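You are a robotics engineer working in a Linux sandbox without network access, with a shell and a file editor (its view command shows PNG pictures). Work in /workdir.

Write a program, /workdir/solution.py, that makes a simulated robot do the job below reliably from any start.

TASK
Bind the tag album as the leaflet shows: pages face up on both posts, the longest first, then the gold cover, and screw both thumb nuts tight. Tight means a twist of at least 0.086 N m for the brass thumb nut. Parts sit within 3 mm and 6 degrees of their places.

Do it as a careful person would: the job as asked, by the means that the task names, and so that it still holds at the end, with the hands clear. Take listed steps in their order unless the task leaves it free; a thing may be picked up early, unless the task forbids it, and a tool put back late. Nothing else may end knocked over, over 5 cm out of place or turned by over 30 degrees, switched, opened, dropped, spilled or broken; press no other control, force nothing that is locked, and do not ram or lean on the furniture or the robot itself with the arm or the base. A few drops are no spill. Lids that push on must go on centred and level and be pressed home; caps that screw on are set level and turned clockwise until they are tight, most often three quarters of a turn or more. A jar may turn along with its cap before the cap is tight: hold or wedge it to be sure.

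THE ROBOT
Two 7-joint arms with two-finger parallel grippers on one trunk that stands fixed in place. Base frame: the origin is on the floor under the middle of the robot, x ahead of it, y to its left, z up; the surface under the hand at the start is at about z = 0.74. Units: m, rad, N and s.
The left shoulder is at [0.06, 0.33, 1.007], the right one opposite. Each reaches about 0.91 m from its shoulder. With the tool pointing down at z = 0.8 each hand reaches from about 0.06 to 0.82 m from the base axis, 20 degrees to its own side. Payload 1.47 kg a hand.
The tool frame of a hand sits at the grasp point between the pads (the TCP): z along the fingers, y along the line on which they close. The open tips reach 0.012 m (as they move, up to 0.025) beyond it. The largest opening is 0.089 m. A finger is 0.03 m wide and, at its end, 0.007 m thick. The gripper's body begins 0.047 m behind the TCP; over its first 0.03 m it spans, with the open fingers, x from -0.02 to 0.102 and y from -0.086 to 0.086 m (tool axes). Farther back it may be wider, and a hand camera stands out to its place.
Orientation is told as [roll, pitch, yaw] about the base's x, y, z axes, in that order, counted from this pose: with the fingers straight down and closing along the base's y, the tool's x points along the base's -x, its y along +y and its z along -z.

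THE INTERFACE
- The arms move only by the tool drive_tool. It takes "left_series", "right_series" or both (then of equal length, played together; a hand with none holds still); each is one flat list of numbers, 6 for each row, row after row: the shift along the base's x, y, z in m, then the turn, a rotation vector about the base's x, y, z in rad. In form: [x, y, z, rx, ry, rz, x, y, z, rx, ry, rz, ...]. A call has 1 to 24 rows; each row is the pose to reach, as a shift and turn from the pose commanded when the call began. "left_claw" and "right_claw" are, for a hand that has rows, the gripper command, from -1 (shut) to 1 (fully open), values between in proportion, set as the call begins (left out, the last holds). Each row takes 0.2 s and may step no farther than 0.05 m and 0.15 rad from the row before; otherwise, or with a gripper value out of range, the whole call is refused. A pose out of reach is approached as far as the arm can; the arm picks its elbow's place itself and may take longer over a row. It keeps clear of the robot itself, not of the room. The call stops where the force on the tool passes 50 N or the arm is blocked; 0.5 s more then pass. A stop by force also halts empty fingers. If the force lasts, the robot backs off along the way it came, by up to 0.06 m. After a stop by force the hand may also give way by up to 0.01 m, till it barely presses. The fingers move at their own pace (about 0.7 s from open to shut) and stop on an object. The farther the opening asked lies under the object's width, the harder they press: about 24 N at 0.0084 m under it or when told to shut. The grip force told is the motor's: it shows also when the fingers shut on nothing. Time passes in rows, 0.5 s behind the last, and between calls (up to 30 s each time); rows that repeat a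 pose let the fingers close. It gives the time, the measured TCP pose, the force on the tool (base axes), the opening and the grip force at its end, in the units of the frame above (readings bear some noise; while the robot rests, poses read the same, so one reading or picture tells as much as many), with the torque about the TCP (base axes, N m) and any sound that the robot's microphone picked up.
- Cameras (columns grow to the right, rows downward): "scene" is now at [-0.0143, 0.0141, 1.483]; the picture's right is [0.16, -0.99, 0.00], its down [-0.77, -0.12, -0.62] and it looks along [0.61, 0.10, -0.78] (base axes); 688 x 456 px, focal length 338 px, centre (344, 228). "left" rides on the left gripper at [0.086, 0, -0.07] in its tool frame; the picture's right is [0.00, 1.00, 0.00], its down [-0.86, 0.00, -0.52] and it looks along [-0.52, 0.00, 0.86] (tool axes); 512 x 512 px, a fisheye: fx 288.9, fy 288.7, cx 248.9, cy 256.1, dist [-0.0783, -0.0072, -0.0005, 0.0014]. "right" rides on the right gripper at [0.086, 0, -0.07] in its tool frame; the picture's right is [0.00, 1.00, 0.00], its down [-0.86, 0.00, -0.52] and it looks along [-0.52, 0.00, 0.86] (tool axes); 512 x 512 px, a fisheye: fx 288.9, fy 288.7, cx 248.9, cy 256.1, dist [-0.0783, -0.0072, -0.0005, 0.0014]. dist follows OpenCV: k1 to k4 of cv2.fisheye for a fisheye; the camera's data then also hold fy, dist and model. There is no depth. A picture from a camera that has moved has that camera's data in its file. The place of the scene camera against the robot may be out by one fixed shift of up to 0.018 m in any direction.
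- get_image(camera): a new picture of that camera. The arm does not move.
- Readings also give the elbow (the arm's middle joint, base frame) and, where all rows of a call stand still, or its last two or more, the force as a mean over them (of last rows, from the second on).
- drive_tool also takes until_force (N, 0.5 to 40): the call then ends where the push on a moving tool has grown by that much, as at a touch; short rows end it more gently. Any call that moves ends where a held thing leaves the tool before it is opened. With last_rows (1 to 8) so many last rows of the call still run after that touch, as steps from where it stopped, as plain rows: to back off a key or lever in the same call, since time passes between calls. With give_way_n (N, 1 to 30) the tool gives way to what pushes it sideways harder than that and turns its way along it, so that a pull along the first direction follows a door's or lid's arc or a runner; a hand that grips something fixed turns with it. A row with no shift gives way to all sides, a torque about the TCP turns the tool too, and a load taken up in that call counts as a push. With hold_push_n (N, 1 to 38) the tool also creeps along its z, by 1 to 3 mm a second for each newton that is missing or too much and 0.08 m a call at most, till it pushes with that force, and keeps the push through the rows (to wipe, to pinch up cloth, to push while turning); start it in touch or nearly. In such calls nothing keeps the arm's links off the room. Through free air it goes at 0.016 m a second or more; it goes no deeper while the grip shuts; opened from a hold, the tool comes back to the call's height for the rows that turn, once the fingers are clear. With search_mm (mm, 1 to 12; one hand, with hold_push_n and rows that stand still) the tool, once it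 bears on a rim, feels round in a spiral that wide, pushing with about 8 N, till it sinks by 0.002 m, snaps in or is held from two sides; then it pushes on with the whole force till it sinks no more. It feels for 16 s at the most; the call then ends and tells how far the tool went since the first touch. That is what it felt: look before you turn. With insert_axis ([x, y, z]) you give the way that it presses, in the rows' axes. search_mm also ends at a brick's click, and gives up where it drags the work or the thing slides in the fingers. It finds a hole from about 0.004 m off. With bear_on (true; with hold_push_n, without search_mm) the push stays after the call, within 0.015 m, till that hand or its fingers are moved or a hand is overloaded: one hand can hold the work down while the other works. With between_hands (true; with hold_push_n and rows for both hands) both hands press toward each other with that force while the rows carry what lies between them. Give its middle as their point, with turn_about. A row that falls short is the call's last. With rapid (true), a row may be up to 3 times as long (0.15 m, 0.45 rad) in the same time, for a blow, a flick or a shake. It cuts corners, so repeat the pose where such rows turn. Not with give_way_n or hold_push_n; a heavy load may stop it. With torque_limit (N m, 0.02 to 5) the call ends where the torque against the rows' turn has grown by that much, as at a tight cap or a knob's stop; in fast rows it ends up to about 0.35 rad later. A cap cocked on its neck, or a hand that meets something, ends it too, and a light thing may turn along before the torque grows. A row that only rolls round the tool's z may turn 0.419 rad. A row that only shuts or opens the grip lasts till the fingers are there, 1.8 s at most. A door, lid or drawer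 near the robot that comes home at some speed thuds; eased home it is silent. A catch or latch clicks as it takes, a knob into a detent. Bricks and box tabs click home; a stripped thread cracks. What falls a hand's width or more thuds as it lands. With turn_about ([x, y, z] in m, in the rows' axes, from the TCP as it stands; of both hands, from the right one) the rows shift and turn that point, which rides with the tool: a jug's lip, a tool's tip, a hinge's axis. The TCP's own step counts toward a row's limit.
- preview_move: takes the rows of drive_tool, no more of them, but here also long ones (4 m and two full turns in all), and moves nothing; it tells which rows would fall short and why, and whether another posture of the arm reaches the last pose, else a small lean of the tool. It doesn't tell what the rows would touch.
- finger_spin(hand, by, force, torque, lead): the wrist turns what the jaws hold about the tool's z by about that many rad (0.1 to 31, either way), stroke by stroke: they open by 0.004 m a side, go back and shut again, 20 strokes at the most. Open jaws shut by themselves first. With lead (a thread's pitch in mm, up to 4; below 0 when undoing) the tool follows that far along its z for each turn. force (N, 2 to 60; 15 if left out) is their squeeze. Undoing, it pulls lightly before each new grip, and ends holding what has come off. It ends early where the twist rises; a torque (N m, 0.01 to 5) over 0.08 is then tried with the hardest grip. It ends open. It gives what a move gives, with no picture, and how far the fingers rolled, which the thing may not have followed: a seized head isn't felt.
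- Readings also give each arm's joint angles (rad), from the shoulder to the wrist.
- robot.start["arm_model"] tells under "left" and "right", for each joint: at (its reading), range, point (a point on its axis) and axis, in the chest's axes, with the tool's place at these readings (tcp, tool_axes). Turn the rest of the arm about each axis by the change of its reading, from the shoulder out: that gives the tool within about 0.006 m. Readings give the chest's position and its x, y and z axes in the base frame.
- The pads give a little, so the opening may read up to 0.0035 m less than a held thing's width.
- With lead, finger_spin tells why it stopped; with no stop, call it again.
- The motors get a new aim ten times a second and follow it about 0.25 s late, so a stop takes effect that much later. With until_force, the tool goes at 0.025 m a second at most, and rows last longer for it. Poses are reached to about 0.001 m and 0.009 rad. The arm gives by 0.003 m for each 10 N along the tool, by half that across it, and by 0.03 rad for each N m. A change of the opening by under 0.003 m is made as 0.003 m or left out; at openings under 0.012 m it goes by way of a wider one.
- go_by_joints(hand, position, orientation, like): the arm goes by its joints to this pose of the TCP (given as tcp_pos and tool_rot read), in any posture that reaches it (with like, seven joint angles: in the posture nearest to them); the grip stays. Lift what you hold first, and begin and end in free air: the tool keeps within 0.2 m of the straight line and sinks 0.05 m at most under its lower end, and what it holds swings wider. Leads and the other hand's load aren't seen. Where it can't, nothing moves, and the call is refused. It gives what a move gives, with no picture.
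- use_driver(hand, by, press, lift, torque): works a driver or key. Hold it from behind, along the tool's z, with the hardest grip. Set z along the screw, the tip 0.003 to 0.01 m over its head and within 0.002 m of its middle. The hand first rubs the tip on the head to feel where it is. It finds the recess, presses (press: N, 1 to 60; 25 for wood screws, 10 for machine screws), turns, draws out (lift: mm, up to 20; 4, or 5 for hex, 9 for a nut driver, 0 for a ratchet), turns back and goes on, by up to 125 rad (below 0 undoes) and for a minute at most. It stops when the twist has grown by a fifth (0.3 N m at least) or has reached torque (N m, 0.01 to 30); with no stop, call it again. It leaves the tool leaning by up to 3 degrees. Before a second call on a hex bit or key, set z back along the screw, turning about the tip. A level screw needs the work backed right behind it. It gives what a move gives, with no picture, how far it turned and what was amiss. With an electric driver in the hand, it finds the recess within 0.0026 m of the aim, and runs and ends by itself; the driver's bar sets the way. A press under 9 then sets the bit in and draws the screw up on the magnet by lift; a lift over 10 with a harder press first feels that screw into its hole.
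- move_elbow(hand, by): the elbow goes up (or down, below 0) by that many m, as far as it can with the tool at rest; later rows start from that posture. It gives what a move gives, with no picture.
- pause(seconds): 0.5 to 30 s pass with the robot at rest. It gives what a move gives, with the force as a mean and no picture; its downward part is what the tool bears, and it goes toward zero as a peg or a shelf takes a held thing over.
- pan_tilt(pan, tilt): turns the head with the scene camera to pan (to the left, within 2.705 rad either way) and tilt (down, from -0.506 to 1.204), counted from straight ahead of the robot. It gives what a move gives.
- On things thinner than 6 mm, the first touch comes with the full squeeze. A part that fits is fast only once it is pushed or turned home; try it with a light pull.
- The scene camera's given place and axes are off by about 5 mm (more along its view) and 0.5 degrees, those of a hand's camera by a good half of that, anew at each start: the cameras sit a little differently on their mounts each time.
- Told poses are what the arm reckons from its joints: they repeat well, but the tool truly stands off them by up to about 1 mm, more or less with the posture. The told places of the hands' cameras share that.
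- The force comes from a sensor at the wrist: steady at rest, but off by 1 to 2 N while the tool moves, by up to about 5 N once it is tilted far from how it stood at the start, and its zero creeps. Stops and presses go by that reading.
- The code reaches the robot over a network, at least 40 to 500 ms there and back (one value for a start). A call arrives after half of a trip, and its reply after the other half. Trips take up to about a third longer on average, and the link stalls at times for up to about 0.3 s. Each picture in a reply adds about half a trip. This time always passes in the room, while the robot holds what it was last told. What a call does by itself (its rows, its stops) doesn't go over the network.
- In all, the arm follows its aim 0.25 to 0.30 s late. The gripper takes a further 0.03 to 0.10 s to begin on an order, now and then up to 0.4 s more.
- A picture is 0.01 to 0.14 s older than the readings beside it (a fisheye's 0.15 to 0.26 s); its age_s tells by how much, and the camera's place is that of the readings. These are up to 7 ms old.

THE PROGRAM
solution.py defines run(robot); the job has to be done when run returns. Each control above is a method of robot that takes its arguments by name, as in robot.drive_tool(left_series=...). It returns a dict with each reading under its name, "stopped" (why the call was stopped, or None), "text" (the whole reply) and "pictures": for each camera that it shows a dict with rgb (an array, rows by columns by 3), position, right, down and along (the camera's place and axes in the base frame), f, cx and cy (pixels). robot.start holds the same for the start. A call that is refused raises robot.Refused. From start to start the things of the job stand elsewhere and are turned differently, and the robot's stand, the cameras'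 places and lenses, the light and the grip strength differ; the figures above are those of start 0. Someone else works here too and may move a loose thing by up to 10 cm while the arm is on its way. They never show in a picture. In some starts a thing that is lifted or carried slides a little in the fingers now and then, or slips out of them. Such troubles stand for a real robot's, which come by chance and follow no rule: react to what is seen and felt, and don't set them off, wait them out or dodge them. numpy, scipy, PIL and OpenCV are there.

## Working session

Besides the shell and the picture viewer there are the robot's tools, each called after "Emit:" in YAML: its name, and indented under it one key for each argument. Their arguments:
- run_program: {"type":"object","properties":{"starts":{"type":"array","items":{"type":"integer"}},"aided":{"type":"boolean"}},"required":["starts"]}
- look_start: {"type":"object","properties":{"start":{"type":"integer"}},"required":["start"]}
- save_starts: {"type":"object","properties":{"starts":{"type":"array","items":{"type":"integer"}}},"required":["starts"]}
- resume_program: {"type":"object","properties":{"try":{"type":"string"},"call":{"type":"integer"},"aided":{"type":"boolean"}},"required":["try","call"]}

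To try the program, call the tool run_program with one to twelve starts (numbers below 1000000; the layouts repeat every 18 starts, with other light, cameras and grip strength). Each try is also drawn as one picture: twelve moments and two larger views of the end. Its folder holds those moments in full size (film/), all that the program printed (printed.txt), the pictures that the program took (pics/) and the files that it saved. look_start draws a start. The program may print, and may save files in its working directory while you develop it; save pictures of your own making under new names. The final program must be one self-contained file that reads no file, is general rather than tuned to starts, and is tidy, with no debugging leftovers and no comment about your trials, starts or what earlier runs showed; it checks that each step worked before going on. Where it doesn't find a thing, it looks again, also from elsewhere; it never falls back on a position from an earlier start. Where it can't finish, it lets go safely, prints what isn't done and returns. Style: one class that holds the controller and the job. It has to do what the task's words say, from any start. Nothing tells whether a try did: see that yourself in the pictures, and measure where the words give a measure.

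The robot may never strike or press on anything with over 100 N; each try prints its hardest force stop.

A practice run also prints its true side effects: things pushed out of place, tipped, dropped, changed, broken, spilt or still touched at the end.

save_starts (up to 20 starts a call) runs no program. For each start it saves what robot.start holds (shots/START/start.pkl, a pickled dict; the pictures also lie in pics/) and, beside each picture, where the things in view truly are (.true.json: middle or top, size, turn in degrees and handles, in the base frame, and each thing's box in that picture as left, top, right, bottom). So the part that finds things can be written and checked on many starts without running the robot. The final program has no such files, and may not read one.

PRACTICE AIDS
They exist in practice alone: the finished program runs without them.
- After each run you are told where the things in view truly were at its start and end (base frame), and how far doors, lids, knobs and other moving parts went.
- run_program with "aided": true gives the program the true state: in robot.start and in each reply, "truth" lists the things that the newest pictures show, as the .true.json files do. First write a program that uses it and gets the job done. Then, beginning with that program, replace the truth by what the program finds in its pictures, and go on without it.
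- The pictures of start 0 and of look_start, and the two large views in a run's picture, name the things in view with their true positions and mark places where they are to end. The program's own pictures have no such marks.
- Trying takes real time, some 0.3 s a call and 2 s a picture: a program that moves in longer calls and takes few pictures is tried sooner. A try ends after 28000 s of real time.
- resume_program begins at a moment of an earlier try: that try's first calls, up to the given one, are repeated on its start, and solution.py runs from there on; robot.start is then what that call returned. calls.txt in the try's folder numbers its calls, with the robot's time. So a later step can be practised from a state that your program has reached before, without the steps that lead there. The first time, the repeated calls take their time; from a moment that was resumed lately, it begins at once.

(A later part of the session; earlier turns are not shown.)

Emit:
run_program:
  starts: [163,164,165,166,167,168,169,170,171,172,173,174]

```text
start 163: the program ran to its end; ended at 803 s after 492 calls; force stops 0; side effects: none; picture: runs/045_start163/film.png
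truly, at the start (base frame, m): album back middle [0.57, 0.098, 0.751], turned -95.0 degrees; red album page middle [0.507, -0.119, 0.757], turned -90.0 degrees; green album page middle [0.66, 0.279, 0.757], turned -90.0 degrees; white album page middle [0.488, 0.28, 0.757], turned -90.0 degrees; blue album page middle [0.679, -0.118, 0.757], turned -90.0 degrees; pink album page middle [0.574, 0.279, 0.757], turned -90.0 degrees; gold album cover middle [0.593, -0.119, 0.757], turned -90.0 degrees; brass thumb nut middle [0.479, 0.038, 0.747], turned -18.0 degrees; brass thumb nut middle [0.616, -0.195, 0.747], turned 153.0 degrees; white joy topper middle [0.505, -0.29, 0.765], turned -90.0 degrees; thick rainbow tag middle [0.655, -0.257, 0.763], turned -90.0 degrees; silver jewel middle [0.58, -0.33, 0.765], turned -90.0 degrees; rainbow trimmings board middle [0.59, -0.29, 0.751], turned -90.0 degrees; page rest middle [0.593, -0.119, 0.748], turned -90.0 degrees; berry sprig middle [0.635, -0.329, 0.765], turned -90.0 degrees; fir sprig middle [0.69, -0.328, 0.765], turned -90.0 degrees
truly, at the end (base frame, m): album back middle [0.565, 0.101, 0.751], turned -95.0 degrees; red album page middle [0.566, 0.108, 0.744], turned -95.0 degrees; green album page middle [0.567, 0.113, 0.746], turned -95.0 degrees; white album page middle [0.567, 0.119, 0.749], turned -95.0 degrees; blue album page middle [0.568, 0.124, 0.751], turned -95.0 degrees; pink album page middle [0.568, 0.129, 0.753], turned -95.0 degrees; gold album cover middle [0.569, 0.135, 0.756], turned -95.0 degrees; brass thumb nut middle [0.588, 0.163, 0.764], turned -175.0 degrees; brass thumb nut middle [0.554, 0.166, 0.764], turned -4.0 degrees; white joy topper middle [0.505, -0.29, 0.765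], turned -90.0 degrees; silver jewel middle [0.58, -0.33, 0.765], turned -90.0 degrees; page rest middle [0.574, 0.279, 0.748], turned -90.0 degrees; rainbow trimmings board middle [0.59, -0.29, 0.751], turned -90.0 degrees; berry sprig middle [0.635, -0.329, 0.765], turned -90.0 degrees; burgundy trimmings board middle [0.59, -0.66, 0.751], turned -90.0 degrees; sample card middle [0.685, -0.475, 0.745], turned -90.0 degrees
Setback: the grasp missed.
A thumb nut is tight, at 0.23 N m.
A thumb nut is tight, at 0.15 N m.

start 164: the program ran to its end; ended at 808 s after 474 calls; force stops 0; side effects: none; picture: runs/045_start164/film.png
truly, at the start (base frame, m): album back middle [0.593, 0.024, 0.751], turned -114.0 degrees; red album page middle [0.481, -0.175, 0.757], turned -91.0 degrees; green album page middle [0.622, 0.199, 0.757], turned -87.0 degrees; white album page middle [0.45, 0.189, 0.757], turned -87.0 degrees; blue album page middle [0.653, -0.179, 0.757], turned -91.0 degrees; pink album page middle [0.536, 0.194, 0.757], turned -87.0 degrees; gold album cover middle [0.567, -0.177, 0.757], turned -91.0 degrees; brass thumb nut middle [0.375, 0.003, 0.747], turned 29.0 degrees; brass thumb nut middle [0.706, -0.008, 0.747], turned -177.0 degrees; page rest middle [0.536, 0.194, 0.748], turned -87.0 degrees; white joy topper middle [0.505, -0.34, 0.765], turned -90.0 degrees; page rest middle [0.567, -0.177, 0.748], turned -91.0 degrees; silver jewel middle [0.58, -0.38, 0.765], turned -90.0 degrees; rainbow trimmings board middle [0.59, -0.34, 0.751], turned -90.0 degrees; thick rainbow tag middle [0.655, -0.307, 0.763], turned -90.0 degrees; berry sprig middle [0.635, -0.379, 0.765], turned -90.0 degrees
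truly, at the end (base frame, m): album back middle [0.586, 0.025, 0.751], turned -111.0 degrees; red album page middle [0.588, 0.03, 0.744], turned -111.0 degrees; green album page middle [0.591, 0.036, 0.746], turned -111.0 degrees; white album page middle [0.592, 0.041, 0.749], turned -111.0 degrees; blue album page middle [0.594, 0.046, 0.751], turned -111.0 degrees; pink album page middle [0.597, 0.051, 0.753], turned -111.0 degrees; gold album cover middle [0.598, 0.057, 0.756], turned -111.0 degrees; brass thumb nut middle [0.593, 0.09, 0.764], turned -151.0 degrees; brass thumb nut middle [0.625, 0.078, 0.764], turned 5.0 degrees; white joy topper middle [0.505, -0.34, 0.765], turned -90.0 degrees; silver jewel middle [0.58, -0.38, 0.765], turned -90.0 degrees; rainbow trimmings board middle [0.59, -0.34, 0.751], turned -90.0 degrees; berry sprig middle [0.635, -0.379, 0.765], turned -90.0 degrees; page rest middle [0.536, 0.194, 0.748], turned -87.0 degrees; thick rainbow tag middle [0.655, -0.307, 0.763], turned -90.0 degrees; fir sprig middle [0.69, -0.378, 0.765], turned -90.0 degrees
A thumb nut is tight, at 0.14 N m.
A thumb nut is tight, at 0.17 N m.

start 165: the program ran to its end; ended at 708 s after 457 calls; force stops 0; side effects: none; picture: runs/045_start165/film.png
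truly, at the start (base frame, m): album back middle [0.585, 0.019, 0.751], turned -102.0 degrees; red album page middle [0.55, -0.173, 0.757], turned -95.0 degrees; green album page middle [0.651, 0.189, 0.757], turned -82.0 degrees; white album page middle [0.481, 0.166, 0.757], turned -82.0 degrees; blue album page middle [0.721, -0.187, 0.757], turned -95.0 degrees; pink album page middle [0.566, 0.177, 0.757], turned -82.0 degrees; gold album cover middle [0.636, -0.18, 0.757], turned -95.0 degrees; brass thumb nut middle [0.667, 0.06, 0.747], turned 154.0 degrees; brass thumb nut middle [0.513, 0.029, 0.747], turned -119.0 degrees; white joy topper middle [0.555, -0.34, 0.765], turned -90.0 degrees; page rest middle [0.636, -0.18, 0.748], turned -95.0 degrees; page rest middle [0.566, 0.177, 0.748], turned -82.0 degrees; rainbow trimmings board middle [0.64, -0.34, 0.751], turned -90.0 degrees; silver jewel middle [0.63, -0.38, 0.765], turned -90.0 degrees; thick rainbow tag middle [0.705, -0.307, 0.763], turned -90.0 degrees; berry sprig middle [0.685, -0.379, 0.765], turned -90.0 degrees
truly, at the end (base frame, m): album back middle [0.58, 0.02, 0.751], turned -101.0 degrees; red album page middle [0.581, 0.026, 0.744], turned -100.0 degrees; green album page middle [0.582, 0.032, 0.746], turned -100.0 degrees; white album page middle [0.583, 0.037, 0.749], turned -101.0 degrees; blue album page middle [0.584, 0.043, 0.751], turned -101.0 degrees; pink album page middle [0.585, 0.048, 0.753], turned -101.0 degrees; gold album cover middle [0.586, 0.054, 0.756], turned -101.0 degrees; brass thumb nut middle [0.576, 0.086, 0.764], turned -7.0 degrees; brass thumb nut middle [0.609, 0.079, 0.764], turned 84.0 degrees; white joy topper middle [0.555, -0.34,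 0.765], turned -90.0 degrees; silver jewel middle [0.63, -0.38, 0.765], turned -90.0 degrees; rainbow trimmings board middle [0.64, -0.34, 0.751], turned -90.0 degrees; page rest middle [0.566, 0.177, 0.748], turned -82.0 degrees; berry sprig middle [0.685, -0.379, 0.765], turned -90.0 degrees; thick rainbow tag middle [0.705, -0.307, 0.763], turned -90.0 degrees; fir sprig middle [0.74, -0.378, 0.765], turned -90.0 degrees
A thumb nut is tight, at 0.18 N m.
A thumb nut is tight, at 0.17 N m.

start 166: the program ran to its end; ended at 814 s after 480 calls; force stops 0; side effects: none; picture: runs/045_start166/film.png
truly, at the start (base frame, m): album back middle [0.634, 0.028, 0.751], turned -112.0 degrees; red album page middle [0.536, -0.18, 0.757], turned -96.0 degrees; green album page middle [0.682, 0.216, 0.757], turned -74.0 degrees; white album page middle [0.517, 0.168, 0.757], turned -74.0 degrees; blue album page middle [0.707, -0.196, 0.757], turned -96.0 degrees; pink album page middle [0.6, 0.192, 0.757], turned -74.0 degrees; gold album cover middle [0.621, -0.188, 0.757], turned -96.0 degrees; brass thumb nut middle [0.482, 0.021, 0.747], turned -97.0 degrees; brass thumb nut middle [0.424, -0.003, 0.747], turned -126.0 degrees; page rest middle [0.6, 0.192, 0.748], turned -74.0 degrees; white joy topper middle [0.555, -0.34, 0.765], turned -90.0 degrees; page rest middle [0.621, -0.188, 0.748], turned -96.0 degrees; rainbow trimmings board middle [0.64, -0.34, 0.751], turned -90.0 degrees; silver jewel middle [0.63, -0.38, 0.765], turned -90.0 degrees; thick rainbow tag middle [0.705, -0.307, 0.763], turned -90.0 degrees; berry sprig middle [0.685, -0.379, 0.765], turned -90.0 degrees
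truly, at the end (base frame, m): album back middle [0.627, 0.025, 0.751], turned -113.0 degrees; red album page middle [0.63, 0.03, 0.744], turned -113.0 degrees; green album page middle [0.632, 0.035, 0.746], turned -113.0 degrees; white album page middle [0.634, 0.04, 0.749], turned -112.0 degrees; blue album page middle [0.636, 0.045, 0.751], turned -112.0 degrees; pink album page middle [0.638, 0.05, 0.753], turned -112.0 degrees; gold album cover middle [0.641, 0.055, 0.756], turned -112.0 degrees; brass thumb nut middle [0.667, 0.076, 0.764], turned 87.0 degrees; brass thumb nut middle [0.635, 0.089, 0.764], turned 55.0 degrees; white joy topper middle [0.555, -0.34, 0.765], turned -90.0 degrees; silver jewel middle [0.63, -0.38, 0.765], turned -90.0 degrees; rainbow trimmings board middle [0.64, -0.34, 0.751], turned -90.0 degrees; page rest middle [0.6, 0.192, 0.748], turned -74.0 degrees; berry sprig middle [0.685, -0.379, 0.765], turned -90.0 degrees; thick rainbow tag middle [0.705, -0.307, 0.763], turned -90.0 degrees; fir sprig middle [0.74, -0.378, 0.765], turned -90.0 degrees
Setback: the grasp missed.
A thumb nut is tight, at 0.18 N m.
A thumb nut is tight, at 0.19 N m.

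start 167: the program ran to its end; ended at 823 s after 467 calls; force stops 0; side effects: none; picture: runs/045_start167/film.png
truly, at the start (base frame, m): album back middle [0.61, 0.007, 0.751], turned -82.0 degrees; red album page middle [0.446, -0.172, 0.757], turned -91.0 degrees; green album page middle [0.704, 0.182, 0.757], turned -92.0 degrees; white album page middle [0.532, 0.188, 0.757], turned -92.0 degrees; blue album page middle [0.618, -0.176, 0.757], turned -91.0 degrees; pink album page middle [0.618, 0.185, 0.757], turned -92.0 degrees; gold album cover middle [0.532, -0.174, 0.757], turned -91.0 degrees; brass thumb nut middle [0.771, 0.042, 0.747], turned -113.0 degrees; brass thumb nut middle [0.505, 0.031, 0.747], turned -162.0 degrees; page rest middle [0.532, -0.174, 0.748], turned -91.0 degrees; page rest middle [0.618, 0.185, 0.748], turned -92.0 degrees; white joy topper middle [0.555, -0.34, 0.765], turned -90.0 degrees; silver jewel middle [0.63, -0.38, 0.765], turned -90.0 degrees; rainbow trimmings board middle [0.64, -0.34, 0.751], turned -90.0 degrees; thick rainbow tag middle [0.705, -0.307, 0.763], turned -90.0 degrees
truly, at the end (base frame, m): album back middle [0.608, 0.006, 0.751], turned -82.0 degrees; red album page middle [0.607, 0.012, 0.744], turned -82.0 degrees; green album page middle [0.606, 0.017, 0.746], turned -82.0 degrees; white album page middle [0.606, 0.023, 0.749], turned -81.0 degrees; blue album page middle [0.605, 0.028, 0.751], turned -82.0 degrees; pink album page middle [0.604, 0.034, 0.753], turned -82.0 degrees; gold album cover middle [0.603, 0.039, 0.756], turned -82.0 degrees; brass thumb nut middle [0.582, 0.066, 0.764], turned 99.0 degrees; brass thumb nut middle [0.616,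 0.071, 0.764], turned 29.0 degrees; white joy topper middle [0.555, -0.34, 0.765], turned -90.0 degrees; silver jewel middle [0.63, -0.38, 0.765], turned -90.0 degrees; rainbow trimmings board middle [0.64, -0.34, 0.751], turned -90.0 degrees; berry sprig middle [0.685, -0.379, 0.765], turned -90.0 degrees; page rest middle [0.618, 0.185, 0.748], turned -92.0 degrees; page rest middle [0.532, -0.174, 0.748], turned -91.0 degrees; thick rainbow tag middle [0.705, -0.307, 0.763], turned -90.0 degrees
A thumb nut is tight, at 0.16 N m.
A thumb nut is tight, at 0.18 N m.

start 168: the program ran to its end; ended at 731 s after 466 calls; force stops 0; side effects: none; picture: runs/045_start168/film.png
truly, at the start (base frame, m): album back middle [0.621, -0.135, 0.751], turned -93.0 degrees; red album page middle [0.558, -0.318, 0.757], turned -93.0 degrees; green album page middle [0.716, 0.001, 0.757], turned -97.0 degrees; white album page middle [0.545, 0.021, 0.757], turned -97.0 degrees; blue album page middle [0.73, -0.328, 0.757], turned -93.0 degrees; pink album page middle [0.631, 0.011, 0.757], turned -97.0 degrees; gold album cover middle [0.644, -0.323, 0.757], turned -93.0 degrees; brass thumb nut middle [0.709, -0.131, 0.747], turned -128.0 degrees; brass thumb nut middle [0.51, -0.206, 0.747], turned -148.0 degrees; page rest middle [0.631, 0.011, 0.748], turned -97.0 degrees; album leaflet middle [0.899, -0.146, 0.873], turned -86.0 degrees; page rest middle [0.644, -0.323, 0.748], turned -93.0 degrees; white joy topper middle [0.555, -0.49, 0.765], turned -90.0 degrees
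truly, at the end (base frame, m): album back middle [0.624, -0.135, 0.751], turned -97.0 degrees; red album page middle [0.625, -0.129, 0.744], turned -98.0 degrees; green album page middle [0.627, -0.124, 0.746], turned -96.0 degrees; white album page middle [0.627, -0.119, 0.749], turned -96.0 degrees; blue album page middle [0.627, -0.113, 0.751], turned -97.0 degrees; pink album page middle [0.628, -0.108, 0.753], turned -97.0 degrees; gold album cover middle [0.628, -0.102, 0.756], turned -98.0 degrees; brass thumb nut middle [0.648, -0.075, 0.764], turned 81.0 degrees; brass thumb nut middle [0.615, -0.071, 0.764], turned 51.0 degrees; white joy topper middle [0.555, -0.49, 0.765], turned -90.0 degrees; silver jewel middle [0.63, -0.53, 0.765], turned -90.0 degrees; rainbow trimmings board middle [0.64, -0.49, 0.751], turned -90.0 degrees; page rest middle [0.644, -0.323, 0.748], turned -93.0 degrees; berry sprig middle [0.685, -0.529, 0.765], turned -90.0 degrees; thick rainbow tag middle [0.705, -0.457, 0.763], turned -90.0 degrees; fir sprig middle [0.74, -0.528, 0.765], turned -90.0 degrees
A thumb nut is tight, at 0.16 N m.
A thumb nut is tight, at 0.18 N m.

start 169: the program ran to its end; ended at 727 s after 455 calls; force stops 0; side effects: none; picture: runs/045_start169/film.png
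truly, at the start (base frame, m): album back middle [0.519, -0.031, 0.751], turned -88.0 degrees; red album page middle [0.509, -0.22, 0.757], turned -90.0 degrees; green album page middle [0.65, 0.173, 0.757], turned -90.0 degrees; white album page middle [0.478, 0.175, 0.757], turned -90.0 degrees; blue album page middle [0.681, -0.22, 0.757], turned -90.0 degrees; pink album page middle [0.564, 0.174, 0.757], turned -90.0 degrees; gold album cover middle [0.595, -0.22, 0.757], turned -90.0 degrees; brass thumb nut middle [0.397, -0.144, 0.747], turned -138.0 degrees; brass thumb nut middle [0.406, -0.056, 0.747], turned -66.0 degrees; page rest middle [0.564, 0.174, 0.748], turned -90.0 degrees; white joy topper middle [0.505, -0.39, 0.765], turned -90.0 degrees; page rest middle [0.595, -0.22, 0.748], turned -90.0 degrees; rainbow trimmings board middle [0.59, -0.39, 0.751], turned -90.0 degrees; silver jewel middle [0.58, -0.43, 0.765], turned -90.0 degrees; thick rainbow tag middle [0.655, -0.357, 0.763], turned -90.0 degrees; berry sprig middle [0.635, -0.429, 0.765], turned -90.0 degrees
truly, at the end (base frame, m): album back middle [0.513, -0.032, 0.751], turned -86.0 degrees; red album page middle [0.513, -0.027, 0.744], turned -86.0 degrees; green album page middle [0.513, -0.021, 0.746], turned -87.0 degrees; white album page middle [0.512, -0.016, 0.749], turned -86.0 degrees; blue album page middle [0.512, -0.011, 0.751], turned -86.0 degrees; pink album page middle [0.512, -0.005, 0.753], turned -86.0 degrees; gold album cover middle [0.511, 0.0, 0.756], turned -86.0 degrees; brass thumb nut middle [0.526, 0.032, 0.764], turned 52.0 degrees; brass thumb nut middle [0.492, 0.03, 0.764], turned 139.0 degrees; white joy topper middle [0.505, -0.39,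 0.765], turned -90.0 degrees; silver jewel middle [0.58, -0.43, 0.765], turned -90.0 degrees; rainbow trimmings board middle [0.59, -0.39, 0.751], turned -90.0 degrees; berry sprig middle [0.635, -0.429, 0.765], turned -90.0 degrees; thick rainbow tag middle [0.655, -0.357, 0.763], turned -90.0 degrees; page rest middle [0.564, 0.174, 0.748], turned -90.0 degrees; fir sprig middle [0.69, -0.428, 0.765], turned -90.0 degrees
A thumb nut is tight, at 0.20 N m.
A thumb nut is tight, at 0.21 N m.

start 170: the program ran to its end; ended at 845 s after 500 calls; force stops 0; side effects: none; picture: runs/045_start170/film.png
truly, at the start (base frame, m): album back middle [0.626, 0.01, 0.751], turned -77.0 degrees; red album page middle [0.491, -0.153, 0.757], turned -98.0 degrees; green album page middle [0.717, 0.163, 0.757], turned -93.0 degrees; white album page middle [0.545, 0.171, 0.757], turned -93.0 degrees; blue album page middle [0.661, -0.178, 0.757], turned -98.0 degrees; pink album page middle [0.631, 0.167, 0.757], turned -93.0 degrees; gold album cover middle [0.576, -0.165, 0.757], turned -98.0 degrees; brass thumb nut middle [0.521, -0.011, 0.747], turned -14.0 degrees; brass thumb nut middle [0.715, 0.014, 0.747], turned -33.0 degrees; page rest middle [0.631, 0.167, 0.748], turned -93.0 degrees; white joy topper middle [0.555, -0.34, 0.765], turned -90.0 degrees; page rest middle [0.576, -0.165, 0.748], turned -98.0 degrees; silver jewel middle [0.63, -0.38, 0.765], turned -90.0 degrees; rainbow trimmings board middle [0.64, -0.34, 0.751], turned -90.0 degrees; thick rainbow tag middle [0.705, -0.307, 0.763], turned -90.0 degrees; berry sprig middle [0.685, -0.379, 0.765], turned -90.0 degrees
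truly, at the end (base frame, m): album back middle [0.622, 0.012, 0.751], turned -76.0 degrees; red album page middle [0.621, 0.019, 0.744], turned -76.0 degrees; green album page middle [0.62, 0.024, 0.746], turned -76.0 degrees; white album page middle [0.619, 0.029, 0.749], turned -76.0 degrees; blue album page middle [0.618, 0.034, 0.751], turned -76.0 degrees; pink album page middle [0.616, 0.039, 0.753], turned -75.0 degrees; gold album cover middle [0.614, 0.045, 0.756], turned -76.0 degrees; brass thumb nut middle [0.624, 0.078, 0.764], turned -152.0 degrees; brass thumb nut middle [0.591, 0.07, 0.764], turned 70.0 degrees; white joy topper middle [0.555, -0.34, 0.765], turned -90.0 degrees; silver jewel middle [0.63, -0.38, 0.765], turned -90.0 degrees; rainbow trimmings board middle [0.64, -0.34, 0.751], turned -90.0 degrees; berry sprig middle [0.685, -0.379, 0.765], turned -90.0 degrees; page rest middle [0.631, 0.167, 0.748], turned -93.0 degrees; thick rainbow tag middle [0.705, -0.307, 0.763], turned -90.0 degrees; page rest middle [0.576, -0.165, 0.748], turned -98.0 degrees
Setback: the grasp missed.
A thumb nut is tight, at 0.17 N m.
A thumb nut is tight, at 0.13 N m.

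start 171: the program ran to its end; ended at 924 s after 498 calls; force stops 0; side effects: none; picture: runs/045_start171/film.png
truly, at the start (base frame, m): album back middle [0.598, -0.04, 0.751], turned -79.0 degrees; red album page middle [0.562, -0.278, 0.757], turned -92.0 degrees; green album page middle [0.709, 0.111, 0.757], turned -93.0 degrees; white album page middle [0.537, 0.12, 0.757], turned -93.0 degrees; blue album page middle [0.734, -0.285, 0.757], turned -92.0 degrees; pink album page middle [0.623, 0.115, 0.757], turned -93.0 degrees; gold album cover middle [0.648, -0.281, 0.757], turned -92.0 degrees; brass thumb nut middle [0.678, -0.192, 0.747], turned -72.0 degrees; brass thumb nut middle [0.752, -0.013, 0.747], turned 83.0 degrees; page rest middle [0.623, 0.115, 0.748], turned -93.0 degrees; white joy topper middle [0.555, -0.44, 0.765], turned -90.0 degrees; page rest middle [0.648, -0.281, 0.748], turned -92.0 degrees
truly, at the end (base frame, m): album back middle [0.596, -0.039, 0.751], turned -76.0 degrees; red album page middle [0.596, -0.034, 0.744], turned -76.0 degrees; green album page middle [0.595, -0.029, 0.746], turned -76.0 degrees; white album page middle [0.593, -0.023, 0.749], turned -76.0 degrees; blue album page middle [0.591, -0.018, 0.751], turned -76.0 degrees; pink album page middle [0.59, -0.012, 0.753], turned -76.0 degrees; gold album cover middle [0.589, -0.008, 0.756], turned -76.0 degrees; brass thumb nut middle [0.565, 0.018, 0.764], turned 154.0 degrees; brass thumb nut middle [0.598, 0.026, 0.764], turned -54.0 degrees; white joy topper middle [0.555, -0.44, 0.765], turned -90.0 degrees; silver jewel middle [0.63, -0.48, 0.765], turned -90.0 degrees; rainbow trimmings board middle [0.64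, -0.44, 0.751], turned -90.0 degrees; berry sprig middle [0.685, -0.479, 0.765], turned -90.0 degrees; thick rainbow tag middle [0.705, -0.407, 0.763], turned -90.0 degrees; page rest middle [0.648, -0.281, 0.748], turned -92.0 degrees; fir sprig middle [0.74, -0.478, 0.765], turned -90.0 degrees
A thumb nut is tight, at 0.18 N m.
Setback: the grasp missed.
A thumb nut is tight, at 0.16 N m.

start 172: the program ran to its end; ended at 750 s after 472 calls; force stops 0; side effects: none; picture: runs/045_start172/film.png
truly, at the start (base frame, m): album back middle [0.624, 0.042, 0.751], turned -78.0 degrees; red album page middle [0.483, -0.152, 0.757], turned -102.0 degrees; green album page middle [0.734, 0.215, 0.757], turned -85.0 degrees; white album page middle [0.562, 0.2, 0.757], turned -85.0 degrees; blue album page middle [0.651, -0.189, 0.757], turned -102.0 degrees; pink album page middle [0.648, 0.208, 0.757], turned -85.0 degrees; gold album cover middle [0.567, -0.171, 0.757], turned -102.0 degrees; brass thumb nut middle [0.526, 0.068, 0.747], turned 87.0 degrees; brass thumb nut middle [0.671, -0.078, 0.747], turned -46.0 degrees; white joy topper middle [0.555, -0.34, 0.765], turned -90.0 degrees; page rest middle [0.567, -0.171, 0.748], turned -102.0 degrees; page rest middle [0.648, 0.208, 0.748], turned -85.0 degrees; silver jewel middle [0.63, -0.38, 0.765], turned -90.0 degrees; rainbow trimmings board middle [0.64, -0.34, 0.751], turned -90.0 degrees; thick rainbow tag middle [0.705, -0.307, 0.763], turned -90.0 degrees; berry sprig middle [0.685, -0.379, 0.765], turned -90.0 degrees
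truly, at the end (base frame, m): album back middle [0.621, 0.04, 0.751], turned -79.0 degrees; red album page middle [0.619, 0.045, 0.744], turned -79.0 degrees; green album page middle [0.619, 0.051, 0.746], turned -79.0 degrees; white album page middle [0.618, 0.056, 0.749], turned -79.0 degrees; blue album page middle [0.616, 0.061, 0.751], turned -79.0 degrees; pink album page middle [0.616, 0.067, 0.753], turned -79.0 degrees; gold album cover middle [0.614, 0.072, 0.756], turned -79.0 degrees; brass thumb nut middle [0.625, 0.105, 0.764], turned -64.0 degrees; brass thumb nut middle [0.592, 0.099, 0.764], turned 156.0 degrees; white joy topper middle [0.555, -0.34, 0.765], turned -90.0 degrees; silver jewel middle [0.63, -0.38, 0.765], turned -90.0 degrees; rainbow trimmings board middle [0.64, -0.34, 0.751], turned -90.0 degrees; berry sprig middle [0.685, -0.379, 0.765], turned -90.0 degrees; page rest middle [0.648, 0.208, 0.748], turned -85.0 degrees; page rest middle [0.567, -0.171, 0.748], turned -102.0 degrees; thick rainbow tag middle [0.705, -0.307, 0.763], turned -90.0 degrees
A thumb nut is tight, at 0.17 N m.
A thumb nut is tight, at 0.17 N m.

start 173: the program ran to its end; ended at 801 s after 468 calls; force stops 0; side effects: none; picture: runs/045_start173/film.png
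truly, at the start (base frame, m): album back middle [0.602, 0.001, 0.751], turned -71.0 degrees; red album page middle [0.518, -0.178, 0.757], turned -92.0 degrees; green album page middle [0.732, 0.147, 0.757], turned -100.0 degrees; white album page middle [0.563, 0.178, 0.757], turned -100.0 degrees; blue album page middle [0.69, -0.183, 0.757], turned -92.0 degrees; pink album page middle [0.648, 0.162, 0.757], turned -100.0 degrees; gold album cover middle [0.604, -0.181, 0.757], turned -92.0 degrees; brass thumb nut middle [0.474, 0.054, 0.747], turned -32.0 degrees; brass thumb nut middle [0.831, 0.218, 0.747], turned -27.0 degrees; page rest middle [0.648, 0.162, 0.748], turned -100.0 degrees; white joy topper middle [0.555, -0.34, 0.765], turned -90.0 degrees; page rest middle [0.604, -0.181, 0.748], turned -92.0 degrees; silver jewel middle [0.63, -0.38, 0.765], turned -90.0 degrees; rainbow trimmings board middle [0.64, -0.34, 0.751], turned -90.0 degrees; thick rainbow tag middle [0.705, -0.307, 0.763], turned -90.0 degrees; berry sprig middle [0.685, -0.379, 0.765], turned -90.0 degrees
truly, at the end (base frame, m): album back middle [0.6, 0.002, 0.751], turned -72.0 degrees; red album page middle [0.602, 0.008, 0.744], turned -69.0 degrees; green album page middle [0.599, 0.013, 0.746], turned -69.0 degrees; white album page middle [0.598, 0.019, 0.749], turned -69.0 degrees; blue album page middle [0.595, 0.023, 0.751], turned -69.0 degrees; pink album page middle [0.593, 0.029, 0.753], turned -69.0 degrees; gold album cover middle [0.59, 0.033, 0.756], turned -71.0 degrees; brass thumb nut middle [0.564, 0.056, 0.764], turned -171.0 degrees; brass thumb nut middle [0.596, 0.067, 0.764], turned -146.0 degrees; white joy topper middle [0.555, -0.34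, 0.765], turned -90.0 degrees; silver jewel middle [0.63, -0.38, 0.765], turned -90.0 degrees; rainbow trimmings board middle [0.64, -0.34, 0.751], turned -90.0 degrees; berry sprig middle [0.685, -0.379, 0.765], turned -90.0 degrees; thick rainbow tag middle [0.705, -0.307, 0.763], turned -90.0 degrees; page rest middle [0.648, 0.162, 0.748], turned -100.0 degrees; page rest middle [0.604, -0.181, 0.748], turned -92.0 degrees
A thumb nut is tight, at 0.16 N m.
A thumb nut is tight, at 0.18 N m.

start 174: the program ran to its end; ended at 877 s after 478 calls; force stops 0; side effects: none; picture: runs/045_start174/film.png
truly, at the start (base frame, m): album back middle [0.539, 0.061, 0.751], turned -90.0 degrees; red album page middle [0.416, -0.087, 0.757], turned -111.0 degrees; green album page middle [0.683, 0.226, 0.757], turned -91.0 degrees; white album page middle [0.511, 0.23, 0.757], turned -91.0 degrees; blue album page middle [0.576, -0.149, 0.757], turned -111.0 degrees; pink album page middle [0.597, 0.228, 0.757], turned -91.0 degrees; gold album cover middle [0.496, -0.118, 0.757], turned -111.0 degrees; brass thumb nut middle [0.611, -0.007, 0.747], turned 180.0 degrees; brass thumb nut middle [0.401, 0.128, 0.747], turned -55.0 degrees; page rest middle [0.496, -0.118, 0.748], turned -111.0 degrees; white joy topper middle [0.505, -0.29, 0.765], turned -90.0 degrees; rainbow trimmings board middle [0.59, -0.29, 0.751], turned -90.0 degrees; thick rainbow tag middle [0.655, -0.257, 0.763], turned -90.0 degrees; silver jewel middle [0.58, -0.33, 0.765], turned -90.0 degrees; berry sprig middle [0.635, -0.33, 0.765], turned -90.0 degrees; fir sprig middle [0.69, -0.329, 0.765], turned -90.0 degrees
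truly, at the end (base frame, m): album back middle [0.534, 0.063, 0.751], turned -87.0 degrees; red album page middle [0.534, 0.068, 0.744], turned -87.0 degrees; green album page middle [0.534, 0.073, 0.746], turned -87.0 degrees; white album page middle [0.533, 0.079, 0.749], turned -87.0 degrees; blue album page middle [0.533, 0.085, 0.751], turned -87.0 degrees; pink album page middle [0.533, 0.09, 0.753], turned -87.0 degrees; gold album cover middle [0.532, 0.096, 0.756], turned -86.0 degrees; brass thumb nut middle [0.548, 0.126, 0.764], turned 34.0 degrees; brass thumb nut middle [0.514, 0.125, 0.764], turned 146.0 degrees; white joy topper middle [0.505, -0.29, 0.765], turned -90.0 degrees; silver jewel middle [0.58, -0.33, 0.765], turned -90.0 degrees; rainbow trimmings board middle [0.59, -0.29, 0.751], turned -90.0 degrees; berry sprig middle [0.635, -0.33, 0.765], turned -90.0 degrees; page rest middle [0.597, 0.228, 0.748], turned -91.0 degrees; burgundy trimmings board middle [0.59, -0.66, 0.751], turned -90.0 degrees; sample card middle [0.685, -0.475, 0.745], turned -90.0 degrees
A thumb nut is tight, at 0.19 N m.
Setback: the grasp missed.
A thumb nut is tight, at 0.16 N m.
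```

```bash
cd /workdir && md5sum solution.py final_v1.py && ls && ls runs | tail -15 && ls runs/045_start173 runs/045_start173/film && cat runs/045_start173/printed.txt
```

```text
f0ab11b9a8cbbca62b93da2891608254  solution.py
f0ab11b9a8cbbca62b93da2891608254  final_v1.py
__pycache__
ba_test.py
base_dev.py
clean.sh
col.py
dev_tail.py
dsum.py
e1.py
e10.py
e11.py
e12.py
e13.py
e14.py
e15.py
e2.py
e3.py
e4.py
e5.py
e6.py
e7.py
e8.py
e9.py
ed.py
exp.py
final_v1.py
fresh.py
leaflet.py
mk.sh
my
nsum.py
o0
parts
parts_v1
parts_v2
parts_v3
parts_v4
parts_v5
parts_v6
parts_v7
peek.py
pics
runs
shots
show.py
solution.py
start0
summ.py
t1.py
t10.py
t11.py
t12.py
t13.py
t14.py
t15.py
t16.py
t17.py
t18.py
t19.py
t2.py
t20.py
t21.py
t22.py
t23.py
t24.py
t25.py
t26.py
t27.py
t28.py
t29.py
t3.py
t30.py
t31.py
t32.py
t33.py
t34.py
t35.py
t36.py
t4.py
t5.py
t6.py
t7.py
t8.py
t9.py
util.py
v13.sh
vt.py
044_start160
044_start161
044_start162
045_start163
045_start164
045_start165
045_start166
045_start167
045_start168
045_start169
045_start170
045_start171
045_start172
045_start173
045_start174
runs/045_start173:
calls.txt
film
film.png
pics
printed.txt
solution.py

runs/045_start173/film:
00_0s.png
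01_56s.png
02_77s.png
03_135s.png
04_167s.png
05_208s.png
06_261s.png
07_322s.png
08_405s.png
09_531s.png
10_654s.png
11_801s.png
A thumb nut is tight, at 0.16 N m.
A thumb nut is tight, at 0.18 N m.
```

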